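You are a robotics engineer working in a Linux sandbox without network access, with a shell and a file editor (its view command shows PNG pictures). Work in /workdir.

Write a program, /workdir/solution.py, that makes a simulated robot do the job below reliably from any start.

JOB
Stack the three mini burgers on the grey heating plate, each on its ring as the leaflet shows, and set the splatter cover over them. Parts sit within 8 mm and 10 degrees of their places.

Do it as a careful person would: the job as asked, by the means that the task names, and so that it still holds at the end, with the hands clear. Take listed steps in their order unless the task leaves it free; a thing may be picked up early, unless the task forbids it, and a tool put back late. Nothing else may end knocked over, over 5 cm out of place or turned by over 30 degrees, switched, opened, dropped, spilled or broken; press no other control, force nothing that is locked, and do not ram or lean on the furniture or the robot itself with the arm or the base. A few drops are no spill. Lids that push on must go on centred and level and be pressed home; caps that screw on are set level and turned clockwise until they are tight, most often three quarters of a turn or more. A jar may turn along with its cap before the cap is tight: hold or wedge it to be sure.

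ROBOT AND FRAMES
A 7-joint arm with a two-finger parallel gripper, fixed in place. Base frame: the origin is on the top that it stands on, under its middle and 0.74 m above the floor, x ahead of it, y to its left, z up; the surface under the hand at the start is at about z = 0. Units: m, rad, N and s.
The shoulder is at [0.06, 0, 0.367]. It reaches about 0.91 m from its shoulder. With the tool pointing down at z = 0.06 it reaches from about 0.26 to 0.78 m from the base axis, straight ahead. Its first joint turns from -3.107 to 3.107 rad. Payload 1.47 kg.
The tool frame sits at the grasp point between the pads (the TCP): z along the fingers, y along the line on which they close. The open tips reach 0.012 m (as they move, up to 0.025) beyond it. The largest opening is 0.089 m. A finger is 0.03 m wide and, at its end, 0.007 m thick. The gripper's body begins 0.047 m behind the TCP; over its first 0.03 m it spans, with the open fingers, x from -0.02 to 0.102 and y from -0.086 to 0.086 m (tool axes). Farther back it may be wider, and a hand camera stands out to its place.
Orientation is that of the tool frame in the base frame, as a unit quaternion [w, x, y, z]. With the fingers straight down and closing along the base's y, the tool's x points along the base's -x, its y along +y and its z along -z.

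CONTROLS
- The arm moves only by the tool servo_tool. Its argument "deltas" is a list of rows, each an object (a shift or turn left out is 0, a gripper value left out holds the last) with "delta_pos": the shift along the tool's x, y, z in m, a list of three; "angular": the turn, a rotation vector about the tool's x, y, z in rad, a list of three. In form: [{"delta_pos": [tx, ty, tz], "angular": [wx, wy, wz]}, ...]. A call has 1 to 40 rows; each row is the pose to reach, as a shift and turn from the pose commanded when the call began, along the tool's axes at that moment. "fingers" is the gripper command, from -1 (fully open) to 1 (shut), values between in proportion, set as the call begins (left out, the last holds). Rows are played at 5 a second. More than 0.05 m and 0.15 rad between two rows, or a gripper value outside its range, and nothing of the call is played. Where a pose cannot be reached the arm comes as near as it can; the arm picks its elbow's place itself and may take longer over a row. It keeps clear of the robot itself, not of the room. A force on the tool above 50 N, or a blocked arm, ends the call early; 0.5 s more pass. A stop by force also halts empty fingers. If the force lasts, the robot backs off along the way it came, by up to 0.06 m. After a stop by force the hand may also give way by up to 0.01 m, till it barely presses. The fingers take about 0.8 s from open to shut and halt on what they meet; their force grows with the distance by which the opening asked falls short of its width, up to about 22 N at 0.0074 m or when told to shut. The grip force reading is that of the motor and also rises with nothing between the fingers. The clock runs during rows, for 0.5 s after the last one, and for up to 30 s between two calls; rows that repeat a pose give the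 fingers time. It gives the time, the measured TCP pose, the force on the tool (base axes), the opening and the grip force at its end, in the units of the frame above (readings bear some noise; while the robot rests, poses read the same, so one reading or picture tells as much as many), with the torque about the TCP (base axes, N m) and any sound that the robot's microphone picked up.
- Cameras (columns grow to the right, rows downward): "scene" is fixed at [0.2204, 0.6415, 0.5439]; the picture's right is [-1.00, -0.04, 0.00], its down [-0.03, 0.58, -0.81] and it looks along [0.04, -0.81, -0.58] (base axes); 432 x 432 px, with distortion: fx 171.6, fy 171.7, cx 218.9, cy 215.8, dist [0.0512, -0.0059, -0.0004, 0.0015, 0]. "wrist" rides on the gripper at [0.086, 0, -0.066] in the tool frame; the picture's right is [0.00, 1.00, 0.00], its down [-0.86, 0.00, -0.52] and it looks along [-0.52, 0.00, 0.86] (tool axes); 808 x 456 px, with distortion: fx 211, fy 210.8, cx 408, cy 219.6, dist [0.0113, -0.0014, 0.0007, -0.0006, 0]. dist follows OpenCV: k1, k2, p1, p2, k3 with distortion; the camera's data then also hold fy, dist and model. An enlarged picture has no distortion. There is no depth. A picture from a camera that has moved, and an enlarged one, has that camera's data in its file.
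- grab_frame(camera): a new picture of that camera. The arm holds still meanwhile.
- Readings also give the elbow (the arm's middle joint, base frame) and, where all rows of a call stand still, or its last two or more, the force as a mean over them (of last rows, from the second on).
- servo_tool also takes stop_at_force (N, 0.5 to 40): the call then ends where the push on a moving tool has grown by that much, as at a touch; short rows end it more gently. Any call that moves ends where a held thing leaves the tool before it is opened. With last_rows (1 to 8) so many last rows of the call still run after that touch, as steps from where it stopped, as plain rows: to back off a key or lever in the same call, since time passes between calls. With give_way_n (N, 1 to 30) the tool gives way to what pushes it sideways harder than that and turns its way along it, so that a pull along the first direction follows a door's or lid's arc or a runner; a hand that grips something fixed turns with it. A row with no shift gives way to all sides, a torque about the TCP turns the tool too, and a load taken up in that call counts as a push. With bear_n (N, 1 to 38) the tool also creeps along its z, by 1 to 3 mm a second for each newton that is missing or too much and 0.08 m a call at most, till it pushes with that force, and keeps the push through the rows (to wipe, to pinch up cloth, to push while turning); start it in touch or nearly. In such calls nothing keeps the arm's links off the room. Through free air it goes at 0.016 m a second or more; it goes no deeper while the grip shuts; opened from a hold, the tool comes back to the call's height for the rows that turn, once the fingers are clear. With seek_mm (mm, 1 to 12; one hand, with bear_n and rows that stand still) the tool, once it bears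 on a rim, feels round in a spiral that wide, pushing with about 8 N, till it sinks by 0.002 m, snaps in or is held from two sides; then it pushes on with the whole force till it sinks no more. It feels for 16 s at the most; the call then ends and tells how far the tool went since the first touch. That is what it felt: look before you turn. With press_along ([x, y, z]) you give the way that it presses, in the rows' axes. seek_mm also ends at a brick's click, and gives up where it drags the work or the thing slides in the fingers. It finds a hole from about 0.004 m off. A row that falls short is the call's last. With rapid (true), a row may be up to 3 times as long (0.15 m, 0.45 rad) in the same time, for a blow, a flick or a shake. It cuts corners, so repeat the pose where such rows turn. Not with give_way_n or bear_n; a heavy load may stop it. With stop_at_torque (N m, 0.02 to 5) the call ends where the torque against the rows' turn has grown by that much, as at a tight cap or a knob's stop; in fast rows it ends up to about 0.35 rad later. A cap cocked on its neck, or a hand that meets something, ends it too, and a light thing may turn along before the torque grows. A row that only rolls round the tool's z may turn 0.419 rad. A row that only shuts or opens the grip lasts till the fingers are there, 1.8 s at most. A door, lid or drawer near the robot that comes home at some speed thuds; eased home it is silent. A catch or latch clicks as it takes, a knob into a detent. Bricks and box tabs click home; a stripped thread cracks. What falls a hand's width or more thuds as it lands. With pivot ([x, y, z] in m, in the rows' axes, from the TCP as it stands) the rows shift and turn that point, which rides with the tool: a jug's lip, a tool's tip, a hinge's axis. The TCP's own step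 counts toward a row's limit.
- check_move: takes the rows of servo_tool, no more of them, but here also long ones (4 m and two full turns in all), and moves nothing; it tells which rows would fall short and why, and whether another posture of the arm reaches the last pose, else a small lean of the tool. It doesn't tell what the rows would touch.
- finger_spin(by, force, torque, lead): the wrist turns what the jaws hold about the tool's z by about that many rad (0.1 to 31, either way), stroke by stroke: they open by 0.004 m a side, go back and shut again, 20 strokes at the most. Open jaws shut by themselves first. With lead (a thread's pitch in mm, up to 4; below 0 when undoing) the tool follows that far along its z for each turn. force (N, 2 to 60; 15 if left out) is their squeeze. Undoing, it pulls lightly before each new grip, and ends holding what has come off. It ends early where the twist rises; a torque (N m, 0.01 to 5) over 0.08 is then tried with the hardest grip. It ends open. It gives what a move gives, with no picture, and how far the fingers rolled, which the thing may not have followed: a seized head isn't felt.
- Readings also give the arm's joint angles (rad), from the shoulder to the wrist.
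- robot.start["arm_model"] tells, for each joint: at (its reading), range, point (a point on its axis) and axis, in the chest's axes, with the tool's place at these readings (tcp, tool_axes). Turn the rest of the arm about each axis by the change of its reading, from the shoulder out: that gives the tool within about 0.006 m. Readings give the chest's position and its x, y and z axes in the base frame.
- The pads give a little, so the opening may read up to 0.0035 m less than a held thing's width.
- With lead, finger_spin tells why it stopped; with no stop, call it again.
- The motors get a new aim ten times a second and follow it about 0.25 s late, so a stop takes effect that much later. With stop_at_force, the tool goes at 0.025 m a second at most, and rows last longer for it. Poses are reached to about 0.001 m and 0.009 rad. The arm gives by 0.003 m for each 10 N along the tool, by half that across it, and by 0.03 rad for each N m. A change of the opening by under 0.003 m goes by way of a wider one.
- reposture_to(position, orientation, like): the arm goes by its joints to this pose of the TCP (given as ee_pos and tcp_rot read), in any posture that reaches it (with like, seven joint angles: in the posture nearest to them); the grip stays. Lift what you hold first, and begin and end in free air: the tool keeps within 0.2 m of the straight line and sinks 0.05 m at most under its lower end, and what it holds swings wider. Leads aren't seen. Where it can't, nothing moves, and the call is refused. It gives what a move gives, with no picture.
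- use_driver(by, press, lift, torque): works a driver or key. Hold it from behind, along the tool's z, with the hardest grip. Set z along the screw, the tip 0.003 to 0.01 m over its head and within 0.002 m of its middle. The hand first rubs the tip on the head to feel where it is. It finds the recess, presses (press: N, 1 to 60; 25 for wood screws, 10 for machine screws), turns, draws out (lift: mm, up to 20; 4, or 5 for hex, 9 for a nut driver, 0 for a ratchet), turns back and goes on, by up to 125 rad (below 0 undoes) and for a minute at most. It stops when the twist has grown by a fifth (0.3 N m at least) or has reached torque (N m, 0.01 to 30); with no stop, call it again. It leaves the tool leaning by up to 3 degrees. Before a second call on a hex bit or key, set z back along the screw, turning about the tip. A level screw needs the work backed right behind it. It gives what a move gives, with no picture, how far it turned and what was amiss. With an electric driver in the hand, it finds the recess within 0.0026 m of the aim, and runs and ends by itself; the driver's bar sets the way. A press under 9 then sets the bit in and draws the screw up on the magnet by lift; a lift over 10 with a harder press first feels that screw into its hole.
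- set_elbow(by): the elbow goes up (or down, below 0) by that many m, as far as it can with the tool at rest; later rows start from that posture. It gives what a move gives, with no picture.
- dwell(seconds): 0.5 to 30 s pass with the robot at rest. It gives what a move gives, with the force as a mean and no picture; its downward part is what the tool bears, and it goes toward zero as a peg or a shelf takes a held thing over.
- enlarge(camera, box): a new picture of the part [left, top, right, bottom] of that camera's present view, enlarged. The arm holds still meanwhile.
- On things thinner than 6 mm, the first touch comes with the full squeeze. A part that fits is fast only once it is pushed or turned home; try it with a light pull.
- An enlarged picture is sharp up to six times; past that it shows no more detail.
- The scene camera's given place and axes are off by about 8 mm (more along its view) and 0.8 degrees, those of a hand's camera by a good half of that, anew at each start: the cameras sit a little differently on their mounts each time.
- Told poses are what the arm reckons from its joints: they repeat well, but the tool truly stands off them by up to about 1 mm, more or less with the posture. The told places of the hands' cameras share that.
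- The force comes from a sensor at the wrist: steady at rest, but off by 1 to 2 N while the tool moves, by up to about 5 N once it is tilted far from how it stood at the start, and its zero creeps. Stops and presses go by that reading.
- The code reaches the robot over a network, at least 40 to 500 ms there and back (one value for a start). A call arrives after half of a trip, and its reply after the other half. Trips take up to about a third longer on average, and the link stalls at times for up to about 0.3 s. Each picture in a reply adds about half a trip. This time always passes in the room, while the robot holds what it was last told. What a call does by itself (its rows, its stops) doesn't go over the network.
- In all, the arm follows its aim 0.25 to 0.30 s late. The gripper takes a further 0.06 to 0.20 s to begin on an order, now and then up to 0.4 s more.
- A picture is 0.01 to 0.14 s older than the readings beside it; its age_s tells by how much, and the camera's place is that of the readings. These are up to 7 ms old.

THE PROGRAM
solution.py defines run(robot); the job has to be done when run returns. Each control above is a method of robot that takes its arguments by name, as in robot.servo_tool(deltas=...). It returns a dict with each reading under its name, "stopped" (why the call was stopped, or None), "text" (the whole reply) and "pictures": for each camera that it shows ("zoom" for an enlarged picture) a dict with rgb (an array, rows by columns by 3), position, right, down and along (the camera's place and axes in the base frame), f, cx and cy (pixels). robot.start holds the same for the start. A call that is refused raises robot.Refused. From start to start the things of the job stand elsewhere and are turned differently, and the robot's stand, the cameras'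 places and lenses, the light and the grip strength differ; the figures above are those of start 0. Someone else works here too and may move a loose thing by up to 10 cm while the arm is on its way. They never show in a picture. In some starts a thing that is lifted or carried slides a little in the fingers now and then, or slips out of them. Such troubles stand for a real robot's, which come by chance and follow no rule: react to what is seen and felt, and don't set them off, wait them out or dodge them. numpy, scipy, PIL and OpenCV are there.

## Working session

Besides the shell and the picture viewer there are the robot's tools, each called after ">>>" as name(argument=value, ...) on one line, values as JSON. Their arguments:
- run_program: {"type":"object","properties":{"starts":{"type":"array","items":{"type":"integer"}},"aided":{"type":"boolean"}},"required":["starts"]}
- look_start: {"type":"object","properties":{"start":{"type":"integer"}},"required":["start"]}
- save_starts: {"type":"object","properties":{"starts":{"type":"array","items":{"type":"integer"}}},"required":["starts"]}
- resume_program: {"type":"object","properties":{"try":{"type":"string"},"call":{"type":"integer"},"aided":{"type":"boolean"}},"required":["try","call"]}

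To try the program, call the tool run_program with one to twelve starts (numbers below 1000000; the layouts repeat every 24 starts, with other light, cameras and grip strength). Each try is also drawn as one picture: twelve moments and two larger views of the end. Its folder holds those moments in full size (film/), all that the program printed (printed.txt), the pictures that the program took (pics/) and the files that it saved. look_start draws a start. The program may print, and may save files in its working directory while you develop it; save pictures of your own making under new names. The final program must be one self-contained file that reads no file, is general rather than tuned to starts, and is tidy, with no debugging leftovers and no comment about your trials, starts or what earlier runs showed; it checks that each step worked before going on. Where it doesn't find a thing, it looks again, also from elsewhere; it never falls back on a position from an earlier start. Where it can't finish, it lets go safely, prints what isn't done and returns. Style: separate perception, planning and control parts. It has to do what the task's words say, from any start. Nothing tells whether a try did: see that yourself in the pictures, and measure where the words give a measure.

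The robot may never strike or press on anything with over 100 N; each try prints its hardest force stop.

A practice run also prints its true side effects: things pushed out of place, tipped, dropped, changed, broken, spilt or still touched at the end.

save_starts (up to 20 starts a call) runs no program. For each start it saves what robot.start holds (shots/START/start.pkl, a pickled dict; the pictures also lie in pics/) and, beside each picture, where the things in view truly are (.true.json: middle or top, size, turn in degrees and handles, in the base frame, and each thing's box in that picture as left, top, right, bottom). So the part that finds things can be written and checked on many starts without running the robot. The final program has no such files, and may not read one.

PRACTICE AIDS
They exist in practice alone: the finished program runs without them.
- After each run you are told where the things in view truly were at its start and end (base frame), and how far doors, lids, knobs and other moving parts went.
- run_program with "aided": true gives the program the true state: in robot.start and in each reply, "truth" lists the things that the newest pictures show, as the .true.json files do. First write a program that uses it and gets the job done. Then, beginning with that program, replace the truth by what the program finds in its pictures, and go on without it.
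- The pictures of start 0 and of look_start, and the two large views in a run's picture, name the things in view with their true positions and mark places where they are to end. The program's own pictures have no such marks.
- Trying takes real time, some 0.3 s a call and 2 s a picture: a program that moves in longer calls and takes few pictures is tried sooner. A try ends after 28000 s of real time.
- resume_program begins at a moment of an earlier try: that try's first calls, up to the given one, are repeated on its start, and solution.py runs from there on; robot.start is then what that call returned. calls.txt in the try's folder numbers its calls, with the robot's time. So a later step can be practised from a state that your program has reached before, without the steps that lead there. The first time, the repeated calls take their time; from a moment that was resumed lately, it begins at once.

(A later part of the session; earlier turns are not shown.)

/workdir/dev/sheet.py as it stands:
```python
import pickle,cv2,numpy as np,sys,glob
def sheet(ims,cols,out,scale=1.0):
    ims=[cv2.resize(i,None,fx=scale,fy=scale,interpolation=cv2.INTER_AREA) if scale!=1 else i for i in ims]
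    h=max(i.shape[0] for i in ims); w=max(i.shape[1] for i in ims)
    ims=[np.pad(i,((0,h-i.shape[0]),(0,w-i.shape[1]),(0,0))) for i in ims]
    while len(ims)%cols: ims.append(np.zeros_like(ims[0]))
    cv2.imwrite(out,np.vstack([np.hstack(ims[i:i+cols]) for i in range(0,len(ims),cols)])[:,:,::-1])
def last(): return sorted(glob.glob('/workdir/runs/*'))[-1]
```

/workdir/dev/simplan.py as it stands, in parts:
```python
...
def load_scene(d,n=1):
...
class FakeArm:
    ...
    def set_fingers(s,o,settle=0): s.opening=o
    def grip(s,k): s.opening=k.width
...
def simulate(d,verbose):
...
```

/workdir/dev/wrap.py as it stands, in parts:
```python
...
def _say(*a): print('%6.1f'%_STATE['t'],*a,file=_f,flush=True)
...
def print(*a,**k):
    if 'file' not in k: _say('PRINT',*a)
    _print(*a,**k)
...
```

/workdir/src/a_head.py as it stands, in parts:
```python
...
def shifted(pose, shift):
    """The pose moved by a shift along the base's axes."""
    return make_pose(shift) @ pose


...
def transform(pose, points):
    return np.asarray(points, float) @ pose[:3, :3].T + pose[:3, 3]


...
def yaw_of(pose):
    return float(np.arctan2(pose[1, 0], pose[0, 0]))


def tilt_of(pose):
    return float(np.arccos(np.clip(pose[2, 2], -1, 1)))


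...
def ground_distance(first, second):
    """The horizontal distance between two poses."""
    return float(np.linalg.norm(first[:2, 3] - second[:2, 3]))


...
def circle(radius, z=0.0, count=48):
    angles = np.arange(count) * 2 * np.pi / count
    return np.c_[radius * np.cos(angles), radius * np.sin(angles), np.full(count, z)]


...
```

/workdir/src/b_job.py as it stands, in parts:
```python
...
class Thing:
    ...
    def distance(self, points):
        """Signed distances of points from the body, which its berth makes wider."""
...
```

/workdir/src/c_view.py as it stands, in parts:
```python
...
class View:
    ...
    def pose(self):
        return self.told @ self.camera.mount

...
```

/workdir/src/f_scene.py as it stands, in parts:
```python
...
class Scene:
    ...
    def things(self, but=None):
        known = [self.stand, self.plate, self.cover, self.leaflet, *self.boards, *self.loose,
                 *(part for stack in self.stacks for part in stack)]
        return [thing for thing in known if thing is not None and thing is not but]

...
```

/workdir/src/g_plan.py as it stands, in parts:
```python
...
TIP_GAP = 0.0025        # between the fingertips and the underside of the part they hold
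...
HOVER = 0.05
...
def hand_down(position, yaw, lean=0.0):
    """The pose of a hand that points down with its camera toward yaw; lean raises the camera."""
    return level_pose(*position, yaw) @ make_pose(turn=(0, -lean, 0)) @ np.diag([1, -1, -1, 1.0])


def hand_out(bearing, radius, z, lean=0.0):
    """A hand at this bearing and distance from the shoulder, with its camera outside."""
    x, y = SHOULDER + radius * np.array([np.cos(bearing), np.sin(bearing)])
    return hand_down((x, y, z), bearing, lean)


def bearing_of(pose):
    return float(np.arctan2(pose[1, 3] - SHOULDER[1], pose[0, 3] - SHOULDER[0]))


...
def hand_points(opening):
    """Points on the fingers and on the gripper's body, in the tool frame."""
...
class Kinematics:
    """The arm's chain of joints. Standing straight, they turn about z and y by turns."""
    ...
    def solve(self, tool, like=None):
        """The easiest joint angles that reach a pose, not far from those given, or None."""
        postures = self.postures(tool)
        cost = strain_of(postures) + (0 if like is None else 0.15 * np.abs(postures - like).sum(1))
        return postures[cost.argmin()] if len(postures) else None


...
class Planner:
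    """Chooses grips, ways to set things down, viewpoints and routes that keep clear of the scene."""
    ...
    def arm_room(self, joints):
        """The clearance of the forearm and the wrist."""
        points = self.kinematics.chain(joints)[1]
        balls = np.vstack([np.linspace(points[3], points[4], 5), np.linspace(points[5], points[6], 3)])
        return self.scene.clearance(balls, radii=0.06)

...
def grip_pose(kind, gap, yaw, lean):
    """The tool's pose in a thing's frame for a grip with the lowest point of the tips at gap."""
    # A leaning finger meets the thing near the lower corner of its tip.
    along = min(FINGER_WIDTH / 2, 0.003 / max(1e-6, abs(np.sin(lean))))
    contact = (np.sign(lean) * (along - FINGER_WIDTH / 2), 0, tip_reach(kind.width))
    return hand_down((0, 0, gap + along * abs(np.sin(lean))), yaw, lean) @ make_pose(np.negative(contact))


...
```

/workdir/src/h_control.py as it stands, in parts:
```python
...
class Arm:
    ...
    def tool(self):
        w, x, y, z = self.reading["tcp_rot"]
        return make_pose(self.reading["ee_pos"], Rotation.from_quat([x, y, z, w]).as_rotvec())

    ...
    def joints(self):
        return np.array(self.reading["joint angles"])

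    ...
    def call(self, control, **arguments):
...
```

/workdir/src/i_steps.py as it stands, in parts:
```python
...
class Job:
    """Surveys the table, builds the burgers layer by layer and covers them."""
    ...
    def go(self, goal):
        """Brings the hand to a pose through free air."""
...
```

```bash
cd /workdir && cat /tmp/bash_jobs.1000/7fff36c7947f/stdout /tmp/bash_jobs.1000/7fff36c7947f/stderr; cat src/e_search.py
```

```text
009_start0 move 7 TROUBLE no part for the next step can be found or gripped 
009_start10 moves 17 covered True cpu 23
009_start20 moves 16 covered True cpu 27
009_start22 move 5 TROUBLE no part for the next step can be found or gripped 
009_start7 moves 17 covered True cpu 14
010_start3 moves 17 covered True cpu 40
011_start25 moves 17 covered True cpu 33
011_start30 move 4 TROUBLE there is no clear way for the hand bun base       [0.24 0.23] tilt  0 grip tw -0.10 ln -0.00
011_start32 moves 17 covered True cpu 18
011_start33 move 1 TROUBLE there is no clear way for the hand 
011_start35 moves 18 covered True cpu 39
012_start26 moves 18 covered True cpu 43
012_start28 moves 17 covered True cpu 29
012_start29 moves 18 covered True cpu 14
012_start36 moves 17 covered True cpu 27
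012_start37 moves 16 covered True cpu 40
012_start38 moves 17 covered True cpu 49
012_start39 moves 16 covered True cpu 23
012_start40 moves 17 covered True cpu 57
012_start41 move 4 TROUBLE no part for the next step can be found or gripped 
012_start42 moves 17 covered True cpu 50
012_start43 moves 17 covered True cpu 29
012_start45 moves 18 covered True cpu 23

real	10m49.964s
user	10m45.674s
sys	0m0.286s


# =============================================================================
# Perception: finding things
# =============================================================================

CELL = 0.004
CELLS = np.stack(np.meshgrid(np.arange(-0.3, 1.0, CELL), np.arange(-0.96, 0.96, CELL), [0.0],
                             indexing="ij"), -1)[:, :, 0]
FLAT = (0.01, 0.01, 0.0003, 0.002, 0.002, 0.1)      # the spread of a thing that stands level


class Chart:
    """The shades on a level plane, as the views show them together."""

    def __init__(self, views, z, screens=()):
        points = CELLS + (0, 0, z)
        total = np.zeros(points.shape[:2] + (len(COLOURS),), np.float32)
        weight = np.full(points.shape[:2], 1e-3, np.float32)
        for view in views:
            pixels = view.project(points)[0]
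            shown = view.shows(pixels, screens=screens)
            rays = view.pose[:3, 3] - points[shown]
            trust = (rays[:, 2] / np.linalg.norm(rays, axis=1)) ** 4 / (rays ** 2).sum(1)
            total[shown] += colour_shares(view.tones_of(view.colours_at(pixels)[shown])) * trust[:, None]
            weight[shown] += trust
        self.shares = total / weight[..., None]

    def share(self, *colours):
        return sum(share_of(self.shares, colour) for colour in colours)

    def table(self):
        """The cells on the table: those within the hull of its green."""
        green = cv2.erode((self.share("table") > 0.5).astype(np.uint8), np.ones((7, 7)))
        cells = np.zeros_like(green)
        if green.any():
            cv2.fillConvexPoly(cells, cv2.convexHull(cv2.findNonZero(green)), 1)
        return cells > 0


def stencil(size, yaw=0.0):
    """The (x, y) of a square of cells about a middle, in axes turned by yaw."""
    steps = np.arange(-int(size / CELL), int(size / CELL) + 1) * CELL
    grid = lattice(steps, steps, [0]).reshape(len(steps), len(steps), 3)
    return transform(level_pose(0, 0, 0, -yaw), grid)[..., :2]


def response(shares, inner, outer):
    """By how much the shares under the inner stencil exceed those under the outer, for each cell."""
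    kernel = inner / inner.sum() - outer / outer.sum()
    return cv2.filter2D(shares.astype(np.float32), -1, kernel.astype(np.float32),
                        borderType=cv2.BORDER_CONSTANT)


def best_match(shares, allowed, yaws, pattern):
    """The level pose and the score of the best match of a pattern, which makes stencils for a yaw."""
    best = (-1.0, None)
    for yaw in yaws:
        scores = np.where(allowed, response(shares, *pattern(yaw)), -1)
        cell = np.unravel_index(scores.argmax(), scores.shape)
        if scores[cell] > best[0]:
            best = (scores[cell], level_pose(*CELLS[cell], yaw))
    return best[::-1]


def find_slab(chart, kind, allowed):
    """The rough pose of a flat rectangular thing, or None."""
    def pattern(yaw):
        distance = plan_distance(stencil(0.21, yaw), *kind.boxes[0][3:5])
        return distance < 0, (distance > 0.004) & (distance < 0.024)

    pose, score = best_match(chart.share(kind.colour) * allowed, allowed,
                             np.radians(np.arange(0, 180, 3)), pattern)
    return pose if score > 0.3 else None


def find_leaflet(chart, allowed):
    """The rough pose of the leaflet, from the straight foot at which the table's green ends."""
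    def pattern(yaw):
        x, y = np.moveaxis(stencil(0.26, yaw), -1, 0)
        paper = (np.abs(x) < LEAFLET.width / 2) & (y > 0) & (y < 0.05)
        return paper, ~paper & (np.abs(x) < LEAFLET.width / 2 + 0.04) & (y > -0.025) & (y < 0.05)

    paper = chart.share("white", "crumb", "grey") * allowed
    pose, score = best_match(paper, allowed, np.radians(np.arange(-180, 1, 3)), pattern)
    return pose if score > 0.2 else None


def find_cover(views, allowed, screens):
    """The rough pose of the clear cover: its red knob, then the turn of the veil about it."""
    distance = np.linalg.norm(stencil(0.04), axis=-1)
    knob, score = best_match(Chart(views, KNOB_FOOT + 0.015, screens).share(KNOB.colour), allowed,
                             [0], lambda _: (distance < 0.012, (distance > 0.026) & (distance < 0.036)))
    if score < 0.3:
        return None
    knob = fit_outline(views, KNOB, shifted(knob, (0, 0, KNOB_FOOT)), FLAT, screens=screens).pose

    def pattern(yaw):
        distance = plan_distance(stencil(0.18, yaw), *COVER.boxes[0][3:5])
        return distance < 0, (distance > 0.004) & (distance < 0.03)

    at_knob = np.abs(CELLS - knob[:3, 3])[..., :2].max(-1) <= CELL / 2
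    veil = Chart(views, KNOB_FOOT / 2, screens).share(COVER.colour)
    turned, _ = best_match(veil, at_knob, np.radians(np.arange(0, 180, 2)), pattern)
    return level_pose(*knob[:2, 3], 0, yaw_of(turned))


def find_parts(chart, allowed):
    """Where the chart shows parts, best first, as (score, kind, rough pose)."""
    distance = np.linalg.norm(stencil(0.05), axis=-1)
    around = (distance > 0.036) & (distance < 0.046)
    peaks = []
    for kind in PARTS:
        inner = (distance < 0.024) & (distance > (0.014 if kind is ONION else -1))
        scores = np.where(allowed, response(chart.share(kind.colour), inner, around), 0)
        tops = (scores > 0.2) & (scores == cv2.dilate(scores, np.ones((9, 9))))
        peaks += [(float(scores[tuple(cell)]), kind, level_pose(*CELLS[tuple(cell)]))
                  for cell in np.argwhere(tops)]
    found = []
    for peak in sorted(peaks, key=lambda peak: -peak[0]):
        if all(ground_distance(peak[2], other[2]) > 0.035 for other in found):
            found.append(peak)
    return found
```

```bash
cd /workdir && cat > dev/diag.py <<'EOF'
import sys
sys.argv=['x']+sys.argv[1:]
exec(open('/workdir/dev/simplan.py').read())
for a in sys.argv[1:]:
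    j=simulate('/workdir/runs/'+a,True); sc=j.scene
    print('plate',sc.plate.pose[:2,3].round(3),round(yaw_of(sc.plate.pose),2),'cover',sc.cover.pose[:2,3].round(3),round(yaw_of(sc.cover.pose),2),'leaflet',sc.leaflet.pose[:2,3].round(3),round(yaw_of(sc.leaflet.pose),2))
    print('stacks',[len(s) for s in sc.stacks]); print('arm',j.arm.tool[:3,3].round(3),j.arm.joints.round(2),''.join(j.arm.log))
    for p in sc.loose: print('  ',p.kind.name,p.pose[:3,3].round(3),'tilt %.0f'%np.degrees(tilt_of(p.pose)), 'grip' if j.planner.grip(p) is not None else 'NO GRIP')
    pickle.dump(([(t.kind.name,t.pose) for t in sc.things()],j.arm.tool,j.arm.joints),open('/tmp/diag_%s.pkl'%a,'wb'))
EOF
(python dev/diag.py 009_start0 011_start30 011_start33 > /tmp/d1.txt 2>&1 &) ; python dev/diag.py 009_start22 012_start41 > /tmp/d2.txt 2>&1; sleep 5; cat /tmp/d1.txt /tmp/d2.txt
```

```text
1 chicken fillet [ 0.18 -0.3 ] tilt  0 grip tw  1.21 ln -0.00 | put tw -0.03 q [-1.3  0.4  0.   2.8 -0.  -0.   0. ] WWssssWsss 0.3s
2 bun base       [0.2  0.06] tilt  0 grip tw -0.18 ln -0.00 | put tw -1.10 q [-0.5  0.3 -0.   3.  -0.  -0.2  1.1] WWWWssssWWsss 4.3s
3 bun base       [0.18 0.31] tilt 15 grip tw -1.36 ln  0.00 | put tw -0.83 q [-0.8  0.4 -0.   2.8 -0.  -0.   0.8] WWWWssssWWWWWsss 0.7s
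4 bun base       [0.52 0.27] tilt  0 grip tw -0.10 ln  0.00 | put tw -0.65 q [-0.9  0.4  0.   2.6 -0.   0.1  0.7] WWWWssssWWWWsss 1.0s
5 chicken fillet [ 0.15 -0.29] tilt  0 grip tw -0.03 ln  0.00 | put tw -0.13 q [-0.9  0.4  0.   2.6 -0.   0.1  0.1] Wssssssss 0.2s
6 patty          [ 0.56 -0.45] tilt  0 grip tw -0.56 ln  0.00 | put tw -0.05 q [-0.8  0.3  0.   2.8 -0.   0.   0. ] WWssssWWWsss 0.4s
009_start0 move 7 TROUBLE no part for the next step can be found or gripped 
plate [ 0.273 -0.2  ] -1.59 cover [ 0.439 -0.213] 1.78 leaflet [ 0.548 -0.136] -1.62
stacks [1, 2, 2]
arm [ 0.273 -0.2    0.096] [-0.76  0.03  0.01  2.88 -0.    0.23  0.05] 
   bun top [0.406 0.167 0.005] tilt 13 grip
   bun top [0.292 0.031 0.008] tilt 18 grip
   bun top [ 0.438  0.025 -0.   ] tilt 0 grip
1 bun base       [ 0.28 -0.23] tilt  7 grip tw  0.74 ln -0.00 | put tw -0.74 q [-0.9  0.4 -0.   2.8 -0.  -0.   0.7] WssssWsss 0.7s
2 bun top        [ 0.27 -0.05] tilt  0 grip tw  0.38 ln  0.15 | put tw -0.48 q [-1.2  0.4  0.   3.   0.3 -0.4  0.4] WWssssWWWsss 3.6s
3 bun base       [0.42 0.13] tilt  0 grip tw  0.04 ln  0.15 | put tw -0.29 q [-0.4  0.3  0.   2.8 -2.8  0.1  3. ] WWWssssWWWWsss 3.6s
011_start30 move 4 TROUBLE there is no clear way for the hand bun base       [0.24 0.23] tilt  0 grip tw -0.10 ln -0.00
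plate [ 0.254 -0.143] -1.62 cover [ 0.419 -0.158] 1.61 leaflet [ 0.52  -0.048] -1.73
stacks [1, 0, 1]
arm [0.236 0.233 0.084] [ 0.92  0.09  0.    2.87 -0.    0.18  0.1 ] WWssss
   cheddar square [ 0.414 -0.382  0.018] tilt 0 grip
   cheddar square [ 0.414 -0.558  0.018] tilt 0 grip
   cheddar square [ 0.414 -0.47   0.018] tilt 0 grip
   bun base [0.236 0.233 0.01 ] tilt 0 grip
   tomato slice [ 0.231 -0.586  0.01 ] tilt 0 grip
   patty [ 0.2   -0.343  0.01 ] tilt 0 grip
   patty [ 0.319 -0.692 -0.   ] tilt 0 grip
   bun top [0.327 0.283 0.01 ] tilt 0 grip
   patty [ 0.501 -0.44  -0.   ] tilt 0 grip
   onion ring [ 0.195 -0.461  0.009] tilt 19 grip
   chicken fillet [ 0.562 -0.347 -0.   ] tilt 0 grip
   bun top [ 0.116 -0.256  0.   ] tilt 0 grip
   bun top [0.223 0.082 0.01 ] tilt 20 grip
011_start33 move 1 TROUBLE there is no clear way for the hand 
plate [ 0.291 -0.199] -1.51 cover [ 0.428 -0.201] 1.61 leaflet [ 0.524 -0.312] -1.41
stacks [0, 0, 0]
arm [ 0.322 -0.16   0.133] [-0.66 -0.11  0.11  2.87  0.44  0.34 -1.46] W
   cheddar square [ 0.415 -0.519  0.018] tilt 0 grip
   cheddar square [ 0.415 -0.607  0.018] tilt 0 grip
   cheddar square [ 0.415 -0.432  0.018] tilt 0 grip
   patty [ 0.249 -0.521  0.01 ] tilt 0 grip
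   bun base [0.205 0.282 0.01 ] tilt 0 grip
   bun base [0.262 0.098 0.01 ] tilt 0 grip
   tomato slice [ 0.186 -0.643  0.006] tilt 15 grip
   bun base [ 0.466  0.017 -0.   ] tilt 0 grip
   bun top [0.297 0.197 0.01 ] tilt 0 grip
   patty [ 0.117 -0.166 -0.   ] tilt 0 grip
   patty [ 0.091 -0.469 -0.   ] tilt 0 grip
   bun top [0.453 0.129 0.   ] tilt 0 grip
   chicken fillet [ 0.279 -0.658  0.007] tilt 20 grip
   bun top [ 0.297 -0.106  0.007] tilt 0 grip
   onion ring [ 0.537 -0.604  0.   ] tilt 0 grip
1 bun top        [0.3  0.27] tilt  7 grip tw -0.46 ln  0.15 | put tw  0.14 q [ 0.9  0.7 -0.   2.1  0.1  0.2 -0.2] WssssWWWsss 0.9s
2 bun base       [0.41 0.54] tilt  0 grip tw -0.04 ln  0.00 | put tw  0.84 q [ 0.8  0.4  0.   2.7 -0.   0.  -0.8] sssssWsss 5.7s
3 bun base       [0.15 0.65] tilt  0 grip tw -0.04 ln  0.00 | put tw  1.07 q [ 0.6  0.3  0.   2.9 -0.  -0.1 -1.1] WssssWWWsss 4.6s
4 patty          [ 0.2  -0.04] tilt  0 grip tw  0.11 ln -0.00 | put tw  0.11 q [-1.2  0.5  0.   2.4 -0.   0.2 -0.1] WWWWWWssssWWsss 8.5s
009_start22 move 5 TROUBLE no part for the next step can be found or gripped 
plate [0.287 0.155] -1.47 cover [0.436 0.152] 1.61 leaflet [0.536 0.24 ] -1.68
stacks [1, 1, 0]
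arm [ 0.228 -0.384  0.074] [-1.16  0.38  0.    2.43 -0.    0.33 -0.11] 
   patty [ 0.228 -0.384  0.   ] tilt 0 grip
   cheddar square [ 0.414 -0.257  0.018] tilt 0 grip
   cheddar square [ 0.414 -0.082  0.018] tilt 0 grip
   cheddar square [ 0.414 -0.17   0.018] tilt 0 grip
   patty [ 0.141 -0.354  0.   ] tilt 0 grip
   patty [ 0.057 -0.265  0.   ] tilt 0 grip
   bun base [ 0.16   0.064 -0.   ] tilt 0 NO GRIP
   tomato slice [ 0.551 -0.104 -0.   ] tilt 0 grip
   chicken fillet [ 0.236 -0.2    0.01 ] tilt 0 grip
   bun top [0.141 0.429 0.01 ] tilt 0 grip
   bun top [0.285 0.419 0.007] tilt 14 grip
   onion ring [ 0.331 -0.09   0.01 ] tilt 0 grip
   bun top [0.388 0.416 0.   ] tilt 0 grip
1 bun base       [0.26 0.01] tilt  0 grip tw -0.57 ln  0.00 | put tw -0.97 q [-0.5  0.5  0.1  2.4  3.  -0.2 -2. ] WWsssssss 3.0s
2 bun base       [0.3 0.3] tilt  0 grip tw -0.00 ln -0.00 | put tw -0.74 q [-0.7  0.4 -0.   2.8 -0.   0.   0.7] WWWssssWWWWsss 3.3s
3 bun top        [0.25 0.09] tilt  0 grip tw  0.10 ln -0.00 | put tw  0.02 q [ 0.3  0.7 -0.1  2.1 -2.9 -0.4  2.9] WWWWssssssss 7.2s
012_start41 move 4 TROUBLE no part for the next step can be found or gripped 
plate [ 0.294 -0.207] -1.46 cover [ 0.458 -0.197] 1.78 leaflet [ 0.568 -0.22 ] -1.57
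stacks [1, 1, 0]
arm [0.388 0.08  0.074] [ 0.36  0.53 -0.18  2.16 -2.94 -0.46  2.91] 
   cheddar square [ 0.414 -0.432  0.018] tilt 0 grip
   cheddar square [ 0.414 -0.519  0.018] tilt 0 grip
   cheddar square [ 0.414 -0.607  0.018] tilt 0 grip
   tomato slice [ 0.322 -0.437  0.01 ] tilt 0 grip
   patty [ 0.166 -0.275 -0.   ] tilt 0 grip
   chicken fillet [ 0.218 -0.516  0.01 ] tilt 0 grip
   patty [ 0.081 -0.25  -0.   ] tilt 0 grip
   patty [ 0.119 -0.5   -0.   ] tilt 0 grip
   bun base [ 0.162 -0.014  0.008] tilt 22 NO GRIP
   bun top [0.388 0.08  0.   ] tilt 0 grip
   onion ring [ 0.141 -0.605  0.   ] tilt 0 grip
   bun top [0.422 0.192 0.   ] tilt 0 grip
   bun top [0.474 0.027 0.   ] tilt 0 grip
```

```bash
cd /workdir && cat > /tmp/dg.py <<'EOF'
import sys
sys.argv=['x']
exec(open('/workdir/dev/simplan.py').read())
class R: start=pickle.load(open('/workdir/shots/0/start.pkl','rb'))
K=Kinematics(R.start)
print(K.limits, K.shoulder, K.upper_arm,K.forearm,K.hand)
for d,xy in (('009_start22',(.16,.064)),('012_start41',(.162,-.014))):
    sc=load_scene('/workdir/runs/'+d); P=Planner(K,sc)
    t=min(sc.loose,key=lambda p:np.linalg.norm(p.pose[:2,3]-xy)); print(d,t.pose.round(3))
    print([ (o.kind.name,o.pose[:3,3].round(3)) for o in sc.things() if ground_distance(o.pose,t.pose)<.2])
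    for lean in (0,-.15,-.3,-.45,-.6,.3):
        for yawd in range(0,360,15):
            tool=t.pose@grip_pose(t.kind,TIP_GAP,np.radians(yawd),lean)
            pts=transform(tool,hand_points(.072))
            ds={o.kind.name:o.distance(pts).min() for o in sc.things(t)}
            n=min(ds,key=ds.get)
            if ds[n]>-0.006:
                q=K.solve(tool); q2=K.solve(shifted(tool,t.pose[:3,2]*HOVER))
                print(lean,'yaw %.2f'%yaw_of(tool),n,round(ds[n],4),'q',None if q is None else (q.round(2),round(P.arm_room(q),3)), None if q2 is None else (q2.round(2),round(P.arm_room(q2),3)))
EOF
python /tmp/dg.py
```

```text
[[-3.0543  3.0543]
 [-2.0246  2.0595]
 [-3.0543  3.0543]
 [-0.0524  3.1591]
 [-3.0543  3.0543]
 [-1.6581  3.1067]
 [-3.0543  3.0543]] [0.06   0.     0.3671] [ 0.0525 -0.0001  0.2931] [-0.0774  0.      0.3426] [-0.0759  0.      0.2468]
009_start22 [[ 0.991 -0.136 -0.     0.16 ]
 [ 0.136  0.991 -0.     0.064]
 [ 0.     0.     1.    -0.   ]
 [ 0.     0.     0.     1.   ]]
[('stand', array([0., 0., 0.])), ('heating plate', array([0.287, 0.155, 0.   ])), ('patty', array([ 0.2  , -0.038,  0.01 ])), ('bun base', array([ 0.16 ,  0.064, -0.   ]))]
-0.15 yaw 0.14 stand -0.0025 q (array([ 0.89,  0.35,  0.02,  2.94,  2.02,  0.11, -1.25]), 0.015) (array([ 0.62,  0.23, -0.32,  2.83, -2.76, -0.26,  2.94]), 0.015)
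-0.15 yaw -0.13 stand -0.0052 q (array([ 0.83,  0.34,  0.02,  2.95,  2.07,  0.13, -1.1 ]), 0.012) (array([ 0.25,  0.22,  0.05,  2.83, -2.93, -0.24, -2.93]), 0.012)
-0.3 yaw 0.14 stand -0.0012 q (array([ 0.36,  0.56, -0.08,  2.64, -2.79, -0.25,  2.94]), 0.034) (array([ 0.56,  0.36, -0.28,  2.71, -2.78, -0.41,  2.94]), 0.034)
-0.3 yaw -0.13 stand -0.0007 q (array([ 0.17,  0.55, -0.04,  2.68, -2.68, -0.22,  2.94]), 0.029) (array([ 0.45,  0.34, -0.31,  2.75, -2.66, -0.4 ,  2.94]), 0.029)
-0.45 yaw 0.14 stand -0.0024 q (array([ 0.59,  0.29, -0.04,  2.99,  0.6 ,  0.33, -0.2 ]), 0.029) (array([ 0.34, -0.06,  0.09,  3.07,  0.24,  0.58,  0.06]), -0.002)
-0.45 yaw -0.13 stand -0.002 q (array([ 0.54,  0.29, -0.04,  2.98,  0.86,  0.36, -0.26]), 0.03) (array([ 0.39,  0.48, -0.27,  2.62, -2.69, -0.54,  2.94]), 0.048)
-0.6 yaw 0.14 heating plate -0.0017 q (array([ 0.41,  0.36,  0.  ,  2.88,  0.32,  0.51, -0.05]), 0.05) (array([0.29, 0.08, 0.08, 2.94, 0.19, 0.72, 0.05]), 0.037)
-0.6 yaw -0.13 heating plate -0.0043 q (array([ 0.36,  0.35, -0.03,  2.89,  0.55,  0.51, -0.11]), 0.048) (array([ 0.55,  0.06, -0.27,  2.96,  0.37,  0.71,  0.05]), 0.03)
012_start41 [[ 0.996  0.078 -0.038  0.162]
 [-0.087  0.924 -0.373 -0.014]
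 [ 0.006  0.375  0.927  0.008]
 [ 0.     0.     0.     1.   ]]
[('stand', array([0., 0., 0.])), ('bun board', array([0.232, 0.122, 0.   ])), ('bun base', array([0.259, 0.015, 0.01 ])), ('bun base', array([ 0.162, -0.014,  0.008])), ('bun top', array([0.246, 0.092, 0.011]))]
-0.3 yaw 0.03 stand -0.0035 q (array([-0.73,  0.66,  0.01,  2.57, -2.85, -0.39,  2.15]), 0.029) (array([-0.78,  0.49,  0.03,  2.6 , -2.96, -0.53,  2.24]), 0.044)
-0.3 yaw 0.27 stand -0.0014 q (array([-0.65,  0.61,  0.  ,  2.62, -2.85, -0.33,  1.97]), 0.03) (array([-0.69,  0.43,  0.  ,  2.64, -2.97, -0.48,  2.06]), 0.037)
-0.45 yaw 0.09 heating plate -0.0012 q (array([-0.39,  0.3 , -0.02,  2.96,  0.43,  0.48, -0.85]), 0.035) (array([-0.98,  0.02,  0.42,  2.99,  0.15,  0.7 , -0.71]), 0.021)
-0.45 yaw 0.32 stand -0.0028 q (array([-0.29,  0.26, -0.01,  3.02,  0.41,  0.38, -0.97]), 0.021) (array([-0.44, -0.06, -0.04,  3.06,  0.09,  0.64, -0.83]), 0.001)
-0.6 yaw 0.39 heating plate -0.0025 q (array([-0.28,  0.31, -0.01,  2.92,  0.14,  0.51, -0.72]), 0.041) (array([-0.62,  0.05,  0.21,  2.96, -0.02,  0.74, -0.67]), 0.031)
```

```bash
cd /workdir && cat dev/build.py dev/survey_only.py dev/load.py dev/ed.py; ls runs/*/pics | grep -i zoom | head; cat dev/train.py | head -60; ls dev/tones
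```

```text
import glob,sys
s=''.join(open(f).read() for f in sorted(glob.glob('/workdir/src/*.py')))
if 'final' not in sys.argv: s+=open('/workdir/dev/wrap.py').read()
for a in sys.argv[1:]:
    if a!='final': s+=open('/workdir/dev/%s.py'%a).read()
open('/workdir/solution.py','w').write(s); compile(s,'solution.py','exec'); print(len(s.splitlines()),'lines')

def _work(self):
    try: self.survey()
    except Trouble as t: _say('TROUBLE',t)
Job.work=_work; Job.report=lambda s: None
"""exec all of src/*.py into one namespace; helpers for logs"""
import sys,glob,pickle,json,os,time
sys.path.insert(0,'/workdir/dev')
for _f in sorted(glob.glob('/workdir/src/*.py')): exec(compile(open(_f).read(),_f,'exec'))
from sheet import sheet
np.set_printoptions(precision=4,suppress=True,linewidth=170)
def qpose(p,q):
    T=np.eye(4); T[:3,:3]=Rotation.from_quat([q[1],q[2],q[3],q[0]]).as_matrix(); T[:3,3]=p; return T
NAMES={'mini bun base':BASE,'mini bun top':TOP,'mini patty':PATTY,'chicken fillet':CHICKEN,'onion ring':ONION,'tomato slice':TOMATO,'cheddar square':CHEDDAR,'heating plate':PLATE,'splatter cover':COVER,'bun board':BUN_BOARD,'fillings board':FILLING_BOARD,'leaflet':LEAFLET}
def true_thing(t):
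    k=NAMES.get(t['name'])
    if k is None: return None
    c=t['centre']; z=c[2]-k.height/2 if k in PARTS else (0 if c[2]-t['size'][2]/2<0.002 else c[2]-t['size'][2]/2)
    if k in PARTS and t['tilt']==0:
        for s in (0,.006,.01,.018): 
            if abs(z-s)<.0008: z=s
    T=level_pose(c[0],c[1],z,np.radians(t['yaw']))
    if k is LEAFLET: T=T@make_pose((0,-0.096,0))
    th=Thing(k,T); th.tilt=t['tilt']; th.centre=np.array(c); return th
def old_log(d):
    for p,m,ref in pickle.load(open('/workdir/dev/ds.pkl','rb')):
        if d in p:
            L=pickle.load(open('/workdir/'+p,'rb')); cam=Camera(); cam.mount=make_pose(m[:3],m[3:]); V=[]
            for q in L:
                v=View(cam,q,qpose(q['ee'],q['rot']),q['width']); v.tag=q['tag']; v.truth=[x for x in map(true_thing,q['truth'] or []) if x]; V.append(v)
            cam.balance([v for v in V if v.tag=='survey']); return V
OLD=['009_start0/','009_start7/','009_start10/','009_start20/','009_start22/','006_start0/','008_start0/']
def u8(v,gain=1.0): return np.clip(v.rgb*gain,0,255).astype(np.uint8)
def crop(v,centre,half=0.045,size=260,draw=(),dots=(),gain=1.2):
    c,d=v.project(np.array([centre])); c=c[0]; h=half*v.focus[0]/d[0]; s=size/2/h
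    im=cv2.warpAffine(u8(v,gain),np.array([[s,0,size/2-s*c[0]],[0,s,size/2-s*c[1]]]),(size,size),flags=cv2.INTER_CUBIC)
    for P,col in draw:
        uv=((v.project(P)[0]-c)*s+size/2); cv2.polylines(im,[cv2.convexHull(np.clip(uv*8,-1e6,1e6).astype(np.int32))],True,col,1,cv2.LINE_AA,3)
    for uv,col in dots:
        for p in (uv-c)*s+size/2: cv2.circle(im,(int(p[0]),int(p[1])),1,col,-1)
    return im
import re
def replay(run,mount=None):
    """list of (control,args,reply); views dict by call number"""
    d=glob.glob('/workdir/runs/%s*'%run)[0] if not run.startswith('/') else run
    L=pickle.load(open(d+'/replay.pkl','rb')); cam=Camera()
    if mount is None:
        m=re.search(r'mount \[(.*?)\] \[(.*?)\]',open(d+'/dev.txt').read())
        if m: cam.mount=make_pose([float(x) for x in m[1].split()],[float(x) for x in m[2].split()])
    else: cam.mount=mount
    class Lazy(dict):
        def __missing__(s,i):
            rep=L[i][2]; p=dict(rep['pictures']['wrist']); p['rgb']=cv2.imdecode(p['rgb'],1)
            st=next(L[j][2] for j in range(i,-1,-1) if isinstance(L[j][2],dict) and 'ee_pos' in L[j][2])
            v=View(cam,p,qpose(st['ee_pos'],st['tcp_rot']),st['width']); v.n=i; v.state=st
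            v.truth=[x for x in map(true_thing,rep.get('truth') or []) if x]; s[i]=v; return v
    V=Lazy(); V.ids=[i for i,(n,k,r) in enumerate(L) if n=='grab_frame']; V.cam=cam
    cam.balance([V[i] for i in V.ids[:5]]); cam.calibrated=True
    return L,V
def sub(f,*pairs):
    p='/workdir/src/%s.py'%f; s=open(p).read()
    for a,b in zip(pairs[::2],pairs[1::2]):
        assert s.count(a)==1,(f,a,s.count(a)); s=s.replace(a,b)
    open(p,'w').write(s)
def cut(f,a,b,new):
    """replace from start of a up to start of b"""
    p='/workdir/src/%s.py'%f; s=open(p).read(); i=s.index(a); j=s.index(b,i+1) if b else len(s)
    open(p,'w').write(s[:i]+new+s[j:])
003_zoom.json
003_zoom.png
006_zoom.json
006_zoom.png
007_zoom.json
007_zoom.png
015_zoom.json
015_zoom.png
020_zoom.json
020_zoom.png
"""fit SHADES by EM (student t) and write it into src/c_view.py"""
import numpy as np,glob,pickle,re
rng=np.random.default_rng(1)
K={'table':2,'veiled table':1,'grey':1,'white':2,'wood':2,'crumb':3,'crust':4,'breading':2,'beef':3,'batter':2,'cheese':2,'tomato':4,'red':2,'black':1}
PRIOR={'table':2,'grey':1.5,'white':1.5,'wood':1.5,'black':1,'veiled table':1}
D={k:[] for k in K}
for f in sorted(glob.glob('/workdir/dev/tones/*.pkl')):
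    d=pickle.load(open(f,'rb'))
    if 'side' in d and 'crust' in d: d['crust']=np.vstack([d['crust'],d['side'][:len(d['crust'])//4]])
    if 'black' in d: d['black']=d['black'][d['black'][:,2]<-1.0]
    for k in K:
        if k in d and len(d[k])>20:
            x=d[k]; n=int(min(len(x),3000)**.75*8); D[k].append(x[rng.integers(len(x),size=n)])
rows=[]; nu=6
for k in K:
    x=np.vstack(D[k]).astype(float); x=x+rng.normal(size=x.shape)*(.008,.016,.07); x[:,:2]*=1+rng.normal(size=(len(x),1))*.025
    best=None
    for rep in range(4):
        mu=x[rng.choice(len(x),K[k])].copy(); S=np.array([np.cov(x.T)]*K[k]); w=np.ones(K[k])/K[k]
        for it in range(60):
            o=x[:,None]-mu; d2=np.einsum('nki,kij,nkj->nk',o,np.linalg.inv(S),o)
            p=w*(1+d2/nu)**(-(nu+3)/2)/np.sqrt(np.linalg.det(S)); ll=np.log(p.sum(1)+1e-3).mean(); r=p/(p.sum(1,keepdims=True)+1e-3); u=r*(nu+3)/(nu+d2)
            w=r.sum(0)/r.sum(); mu=(u.T@x)/u.sum(0)[:,None]; o=x[:,None]-mu
            S=np.einsum('nk,nki,nkj->kij',u,o,o)/r.sum(0)[:,None,None]+np.diag([.005,.01,.04])**2
        if best is None or ll>best[0]: best=(ll,w,mu,S)
    _,w,mu,S=best
    for i in np.argsort(-mu[:,2]):
        P=[2,0,1]; Lc=np.linalg.cholesky(S[i][np.ix_(P,P)]); sp=np.diag(Lc); U=np.linalg.inv(Lc/sp)
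        rows.append((k,max(.05,w[i]*PRIOR.get(k,1)),*mu[i],sp[1],sp[2],sp[0],-U[1,0],-U[2,0],-U[2,1]))
def fmt(r): return '    ("%s", %.2f, %.3f, %.3f, %.2f, %.3f, %.3f, %.2f, %.2f, %.2f, %.2f),'%r
s=open('/workdir/src/c_view.py').read()
s=re.sub(r'SHADES = \(\n.*?\n\)\n','SHADES = (\n'+'\n'.join(map(fmt,rows)).replace('-0.00,','0.00,').replace('-0.00)','0.00)')+'\n)\n',s,count=1,flags=re.S); open('/workdir/src/c_view.py','w').write(s)
exec(open('/workdir/dev/load.py').read())
for k in K:
    x=np.vstack(D[k]).astype(np.float32); sh=colour_shares(x); m=sh.mean(0); own=sh[:,COLOURS.index(k)]
    print('%-13s own %.2f  <.3: %.3f'%(k,own.mean(),(own<.3).mean()),{COLOURS[j]:round(float(m[j]),2) for j in np.argsort(-m)[:4] if COLOURS[j]!=k and m[j]>.015})
006_start0.pkl
008_start0.pkl
009_start0.pkl
009_start10.pkl
009_start20.pkl
009_start22.pkl
009_start7.pkl
010_start3.pkl
```

```bash
cd /workdir && cat > dev/exp_profile.py <<'EOF'

def _work(self):
    a=self.arm; K=self.planner.kinematics; out=[]
    self.go(hand_out(bearing_of(a.tool), 0.44, 0.39, 0.45))
    a.set_fingers(0.072)
    for yaw in (0.0,np.pi/2):
        self.go(hand_down((0.24,0.36,0.36),yaw))
        r=a.call('grab_frame',camera='scene'); p=r['pictures']['scene']
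        c=np.array([0.26,0.36,0.45])-p['position']; u=p['cx']+p['f']*(c@p['right'])/(c@p['along']); v=p['cy']+p['f']*(c@p['down'])/(c@p['along'])
        r=a.call('enlarge',camera='scene',box=[int(u-100),max(0,int(v-110)),int(u+100),int(v+90)]); out.append((a.tool,r['pictures']['zoom']))
    _pk.dump(out,open('profile.pkl','wb'))
Job.work=_work; Job.report=lambda s: None
EOF
python dev/build.py exp_profile; cat dev/label.py; python dev/label.py 011_start25 2>&1 | tail
```

```text
1855 lines
"""labelled tones from views with truth -> dev/tones/<name>.pkl"""
exec(open('/workdir/dev/load.py').read())
rng=np.random.default_rng(0)
def hull_mask(v,P,grow=0):
    m=np.zeros(v.frame.shape,np.uint8); uv,d=v.project(P)
    if d.max()<0.002: return m
    cv2.fillConvexPoly(m,cv2.convexHull(np.clip(uv*8,-1e6,1e6).astype(np.int32)),1,8,3)
    if grow>0: m=cv2.dilate(m,np.ones((2*grow+1,)*2))
    if grow<0: m=cv2.erode(m,np.ones((-2*grow+1,)*2))
    return m
def body(t):
    k=t.kind
    if k in PARTS and t.tilt>3: return t.centre+np.vstack([circle(.032),circle(.025,.02),circle(.025,-.02)])
    if k is BASE: return transform(t.pose,lathe((.028,0),(.028,.016)))
    if k is FILLING_BOARD: return transform(t.pose,block(.27,.26,.018))
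    return transform(t.pose,k.outline)
def label(v,known):
    out={}
    for t in v.truth:
        if t.kind not in PARTS: known[t.kind]=t
    T=[t for t in v.truth if t.kind in PARTS]; eye=v.pose[:3,3]
    free=cv2.erode(v.frame,np.ones((7,7)))>0.99
    hand=np.zeros_like(free)
    fing=np.zeros_like(free)
    for p in finger_pieces(v.opening): hand|=hull_mask(v,transform(v.tool,p),3)>0; fing|=hull_mask(v,transform(v.tool,p),-3)>0
    H=v.frame.shape[0]; yy,xx=np.mgrid[:H,:v.frame.shape[1]]
    low=yy>v.project(transform(v.tool,[(0,0,-0.03)]))[0][0,1]
    def add(name,m,n=60):
        idx=np.argwhere(m)
        if len(idx)>=4:
            idx=idx[rng.choice(len(idx),min(n,len(idx)//2),replace=False)]; out.setdefault(name,[]).append(v.tones_of(v.rgb[idx[:,0],idx[:,1]]))
    add('black',fing&free&~low,40)
    free&=~low
    tall=hull_mask(v,transform(np.eye(4),STAND.outline),8)>0
    if LEAFLET in known: tall|=hull_mask(v,body(known[LEAFLET]),12)>0
    else: return out
    cov=np.zeros_like(free)
    if COVER in known:
        c=known[COVER]; knob=transform(c.pose@make_pose((0,0,KNOB_FOOT)),KNOB.outline)
        kn=hull_mask(v,knob,3)>0; cov=(hull_mask(v,body(c),4)>0)|kn
        add('red',(hull_mask(v,knob,-2)>0)&free&~tall&~hand)
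    else: return out
    M=[hull_mask(v,body(t),2)>0 for t in T]
    for i,t in enumerate(T):
        if t.tilt>3 or np.linalg.norm(t.centre-eye)>0.55: continue
        held=abs(transform(inverse(v.tool),t.centre)-(0,0,.02)).max()<.015
        ok=free&~tall&~cov
        if not held: ok&=~hand
        for j,u in enumerate(T):
            if j!=i and (u.centre[2]>t.centre[2]+.003 or (abs(u.centre[2]-t.centre[2])<.02 and np.linalg.norm(u.centre[:2]-t.centre[:2])>.04 and np.linalg.norm(u.centre-eye)<np.linalg.norm(t.centre-eye))): ok&=~M[j]
        m=hull_mask(v,transform(t.pose,t.kind.outline),-2)>0
        if t.kind is ONION: m&=~(hull_mask(v,transform(t.pose,circle(.0165,.008)),1)>0)
        if t.kind is TOP: m&=cv2.blur(v.rgb[...,2],(7,7))*1.12>v.rgb[...,2]
        n=150 if np.linalg.norm(t.centre-eye)<.25 else 40
        add(t.kind.colours[0],m&ok,n)
        if t.kind is BASE: add('side',(hull_mask(v,transform(t.pose,lathe((.024,0),(.027,.008),(.0277,.016))),-1)>0)&~(hull_mask(v,transform(t.pose,t.kind.outline),2)>0)&ok,n//3)
    parts=np.any(M,axis=0) if M else np.zeros_like(free)
    ok=free&~tall&~hand&~parts; slabs=np.zeros_like(free)
    for k,name in ((PLATE,'grey'),(BUN_BOARD,'wood'),(FILLING_BOARD,'white')):
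        if k not in known: return out
        t=known[k]; slabs|=hull_mask(v,body(t),4)>0
        m=hull_mask(v,transform(t.pose,rectangle(k.boxes[0][3]-.004,k.boxes[0][4]-.004,.01)),-3)>0
        if k is PLATE:
            br=v.rgb[...,1]; m&=cv2.dilate((br>cv2.medianBlur(br.astype(np.uint8),15)*1.2).astype(np.uint8),np.ones((3,3)))==0
        add(name,m&ok&~cov,120)
    cs=np.array([known[k].pose[:3,3] for k in (PLATE,BUN_BOARD,FILLING_BOARD,COVER)])
    tab=hull_mask(v,np.vstack([p+circle(.1,count=8) for p in cs*(1,1,0)]))>0
    if v.project(np.vstack([p+circle(.1,count=8) for p in cs*(1,1,0)]))[1].min()>0.01:
        add('table',tab&ok&~cov&~slabs,200)
    near=cv2.dilate(parts.astype(np.uint8),np.ones((13,13)))>0
    onT=[hull_mask(v,transform(t.pose,circle(.04)))>0 for t in T if t.pose[2,3]<.001]
    if onT: add('table',np.any(onT,axis=0)&ok&~cov&~slabs,100)
    add('veiled table',(hull_mask(v,body(known[COVER]),-3)>0)&~kn&ok&~slabs,100)
    return out
def run_views(name,views):
    known={}
    for v in views[:9]:
        for t in v.truth:
            if t.kind not in PARTS: known.setdefault(t.kind,t)
    sc=Scene()
    try:
        sc.plate=Thing(PLATE,sight_plate(sc,views[:5])); read_furniture(sc,views[:9]); sc.leaflet.tilt=0; known.setdefault(LEAFLET,sc.leaflet)
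        read_cover(sc,views[:9])
        for b in sc.boards+[sc.cover]: known.setdefault(b.kind,b)
    except Trouble as e: print(e)
    D={}
    for v in views:
        for k,x in label(v,known).items(): D.setdefault(k,[]).extend(x)
    D={k:np.vstack(x) for k,x in D.items()}; pickle.dump(D,open('/workdir/dev/tones/%s.pkl'%name,'wb')); print(name,{k:len(x) for k,x in D.items()})
os.makedirs('/workdir/dev/tones',exist_ok=True)
for a in sys.argv[1:]:
    if a=='old':
        for d in OLD: run_views(d.strip('/'),old_log(d))
    else:
        for d in glob.glob('/workdir/runs/%s*'%a):
            L,V=replay(d); run_views(os.path.basename(d),[V[i] for i in V.ids])
  File "/workdir/dev/label.py", line 96, in <module>
    L,V=replay(d); run_views(os.path.basename(d),[V[i] for i in V.ids])
                   ~~~~~~~~~^^^^^^^^^^^^^^^^^^^^^^^^^^^^^^^^^^^^^^^^^^^
  File "/workdir/dev/label.py", line 88, in run_views
    for k,x in label(v,known).items(): D.setdefault(k,[]).extend(x)
               ~~~~~^^^^^^^^^
  File "/workdir/dev/label.py", line 55, in label
    add(t.kind.colours[0],m&ok,n)
        ^^^^^^^^^^^^^^
AttributeError: 'Kind' object has no attribute 'colours'. Did you mean: 'colour'?
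```

>>> run_program(starts=[22], aided=true)

```text
start 22: the program ran to its end; ended at 15 s after 11 calls; force stops 0; side effects: none; picture: runs/013_start22/film.png
truly, at the start (base frame, m): heating plate middle [0.288, 0.156, 0.007], turned -85.0 degrees; mini bun base middle [0.16, 0.065, 0.008], turned 107.0 degrees; mini patty middle [0.2, -0.037, 0.016], turned -118.0 degrees; cheddar square middle [0.414, -0.258, 0.02], turned -90.0 degrees; tomato slice middle [0.551, -0.105, 0.005], turned -95.0 degrees; mini bun top middle [0.3, 0.268, 0.02], turned -113.0 degrees; mini bun base middle [0.147, 0.648, 0.018], turned 91.0 degrees; mini patty middle [0.057, -0.263, 0.006], turned -101.0 degrees; cheddar square middle [0.414, -0.17, 0.02], turned -90.0 degrees; mini patty middle [0.139, -0.352, 0.006], turned -170.0 degrees; mini bun top middle [0.141, 0.43, 0.022], turned -132.0 degrees; mini bun base middle [0.414, 0.539, 0.008], turned 37.0 degrees; chicken fillet middle [0.236, -0.199, 0.018], turned -13.0 degrees; onion ring middle [0.331, -0.089, 0.016], turned 161.0 degrees; cheddar square middle [0.414, -0.082, 0.02], turned -90.0 degrees; mini bun top middle [0.288, 0.42, 0.018], turned 70.0 degrees
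truly, at the end (base frame, m): heating plate middle [0.288, 0.156, 0.007], turned -85.0 degrees; mini bun base middle [0.16, 0.065, 0.008], turned 107.0 degrees; mini patty middle [0.2, -0.037, 0.016], turned -118.0 degrees; cheddar square middle [0.414, -0.258, 0.02], turned -90.0 degrees; tomato slice middle [0.551, -0.105, 0.005], turned -95.0 degrees; mini bun top middle [0.3, 0.268, 0.02], turned -113.0 degrees; mini bun base middle [0.147, 0.648, 0.018], turned 91.0 degrees; mini patty middle [0.057, -0.263, 0.006], turned -101.0 degrees; cheddar square middle [0.414, -0.17, 0.02], turned -90.0 degrees; mini patty middle [0.139, -0.352, 0.006], turned -170.0 degrees; mini bun top middle [0.141, 0.43, 0.022], turned -132.0 degrees; mini bun base middle [0.414, 0.539, 0.008], turned 37.0 degrees; chicken fillet middle [0.236, -0.199, 0.018], turned -13.0 degrees; onion ring middle [0.331, -0.089, 0.016], turned 161.0 degrees; cheddar square middle [0.414, -0.082, 0.02], turned -90.0 degrees; mini bun top middle [0.288, 0.42, 0.018], turned 70.0 degrees
```

```bash
cd /workdir && sed -i 's/t.kind.colours\[0\]/t.kind.colour/' dev/label.py && (python dev/label.py 011 012 > /tmp/label.txt 2>&1 &) ; cat > /tmp/p.py <<'EOF'
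exec(open('/workdir/dev/load.py').read())
out=pickle.load(open('/workdir/runs/013_start22/profile.pkl','rb')); ims=[]
for tool,p in out:
    im=np.clip(np.asarray(p['rgb']).astype(float)*1.5,0,255).astype(np.uint8).copy(); print(im.shape,p['f'],p['cx'],p['cy'])
    R=np.c_[p['right'],p['down'],p['along']]
    def pr(P):
        l=(P-p['position'])@R; return l[:,:2]/l[:,2:]*p['f']+(p['cx'],p['cy'])
    for u in pr(transform(tool,hand_points(.072))): cv2.circle(im,(int(u[0]),int(u[1])),1,(255,0,0),-1)
    for z in np.arange(-.2,.03,.01):
        for x in (-.04,-.02,0,.02,.04):
            u=pr(transform(tool,[(x,0,z)]))[0]; cv2.circle(im,(int(u[0]),int(u[1])),1,(0,255,0) if round(z*100)%5 else (255,255,0),-1)
    ims.append(im)
cv2.imwrite('/workdir/dev/a.png',np.hstack(ims)[...,::-1])
EOF
python /tmp/p.py
```

```text
(432, 432, 3) 350.8 176.5 455.3
(432, 432, 3) 350.8 176.5 455.3
```

View /workdir/dev/a.png

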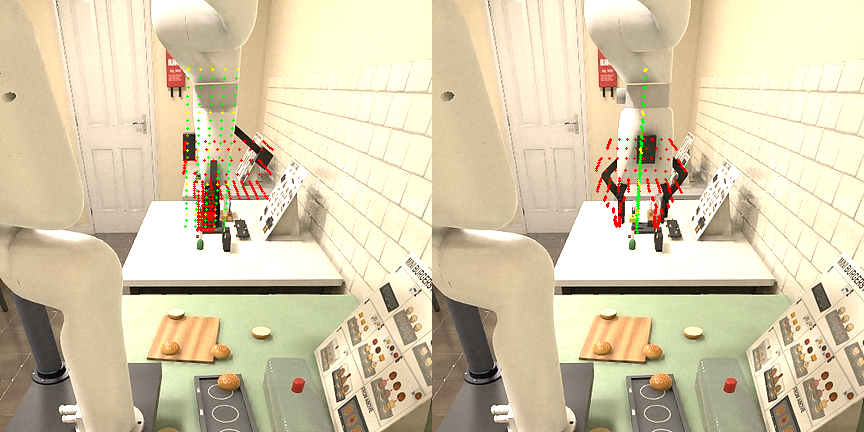

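```bash
cd /workdir && cat > dev/exp_profile.py <<'EOF'

def _work(self):
    a=self.arm; K=self.planner.kinematics; out=[]
    self.go(hand_out(bearing_of(a.tool), 0.44, 0.39, 0.45))
    a.set_fingers(0.072)
    p=a.robot.start['pictures']['scene']; eye=np.array(p['position']); _say(eye)
    spot=np.array([eye[0]+.03,eye[1]-np.sign(eye[1])*.33,eye[2]-.15])
    for yaw in (0.0,np.sign(eye[1])*np.pi/2):
        self.go(hand_down(spot,yaw))
        c=spot+(0.01,0,.08)-p['position']; u=p['cx']+p['f']*(c@p['right'])/(c@p['along']); v=p['cy']+p['f']*(c@p['down'])/(c@p['along'])
        r=a.call('enlarge',camera='scene',box=[int(u-70),max(0,int(v-70)),int(u+70),int(v+70)]); out.append((a.tool,r['pictures']['zoom']))
    _pk.dump(out,open('profile.pkl','wb'))
Job.work=_work; Job.report=lambda s: None
EOF
python dev/build.py exp_profile
```

```text
1856 lines
```

>>> run_program(starts=[0], aided=true)

```text
start 0: the program ran to its end; ended at 11 s after 7 calls; force stops 0; side effects: none; picture: runs/014_start0/film.png
truly, at the start (base frame, m): heating plate middle [0.273, -0.2, 0.007], turned -90.0 degrees; mini bun base middle [0.201, 0.058, 0.018], turned -53.0 degrees; mini patty middle [0.234, -0.513, 0.016], turned -97.0 degrees; cheddar square middle [0.414, -0.608, 0.02], turned -90.0 degrees; tomato slice middle [0.435, -0.699, 0.005], turned -73.0 degrees; mini bun top middle [0.406, 0.161, 0.017], turned 80.0 degrees; mini bun base middle [0.524, 0.268, 0.008], turned 62.0 degrees; mini patty middle [0.558, -0.449, 0.006], turned 68.0 degrees; cheddar square middle [0.414, -0.52, 0.02], turned -90.0 degrees; mini patty middle [0.276, -0.401, 0.016], turned -161.0 degrees; mini bun top middle [0.433, 0.026, 0.012], turned 93.0 degrees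; mini bun base middle [0.185, 0.306, 0.015], turned 153.0 degrees; chicken fillet middle [0.178, -0.3, 0.008], turned -145.0 degrees; onion ring middle [0.32, -0.683, 0.006], turned -179.0 degrees; cheddar square middle [0.414, -0.432, 0.02], turned -90.0 degrees; mini bun top middle [0.292, 0.02, 0.02], turned 167.0 degrees
truly, at the end (base frame, m): heating plate middle [0.273, -0.2, 0.007], turned -90.0 degrees; mini bun base middle [0.201, 0.058, 0.018], turned -53.0 degrees; mini patty middle [0.234, -0.513, 0.016], turned -97.0 degrees; cheddar square middle [0.414, -0.608, 0.02], turned -90.0 degrees; tomato slice middle [0.435, -0.699, 0.005], turned -73.0 degrees; mini bun top middle [0.406, 0.161, 0.017], turned 80.0 degrees; mini bun base middle [0.524, 0.268, 0.008], turned 62.0 degrees; mini patty middle [0.558, -0.449, 0.006], turned 68.0 degrees; cheddar square middle [0.414, -0.52, 0.02], turned -90.0 degrees; mini patty middle [0.276, -0.401, 0.016], turned -161.0 degrees; mini bun top middle [0.433, 0.026, 0.012], turned 93.0 degrees; mini bun base middle [0.185, 0.306, 0.015], turned 153.0 degrees; chicken fillet middle [0.178, -0.3, 0.008], turned -145.0 degrees; onion ring middle [0.32, -0.683, 0.006], turned -179.0 degrees; cheddar square middle [0.414, -0.432, 0.02], turned -90.0 degrees; mini bun top middle [0.292, 0.02, 0.02], turned 167.0 degrees
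```

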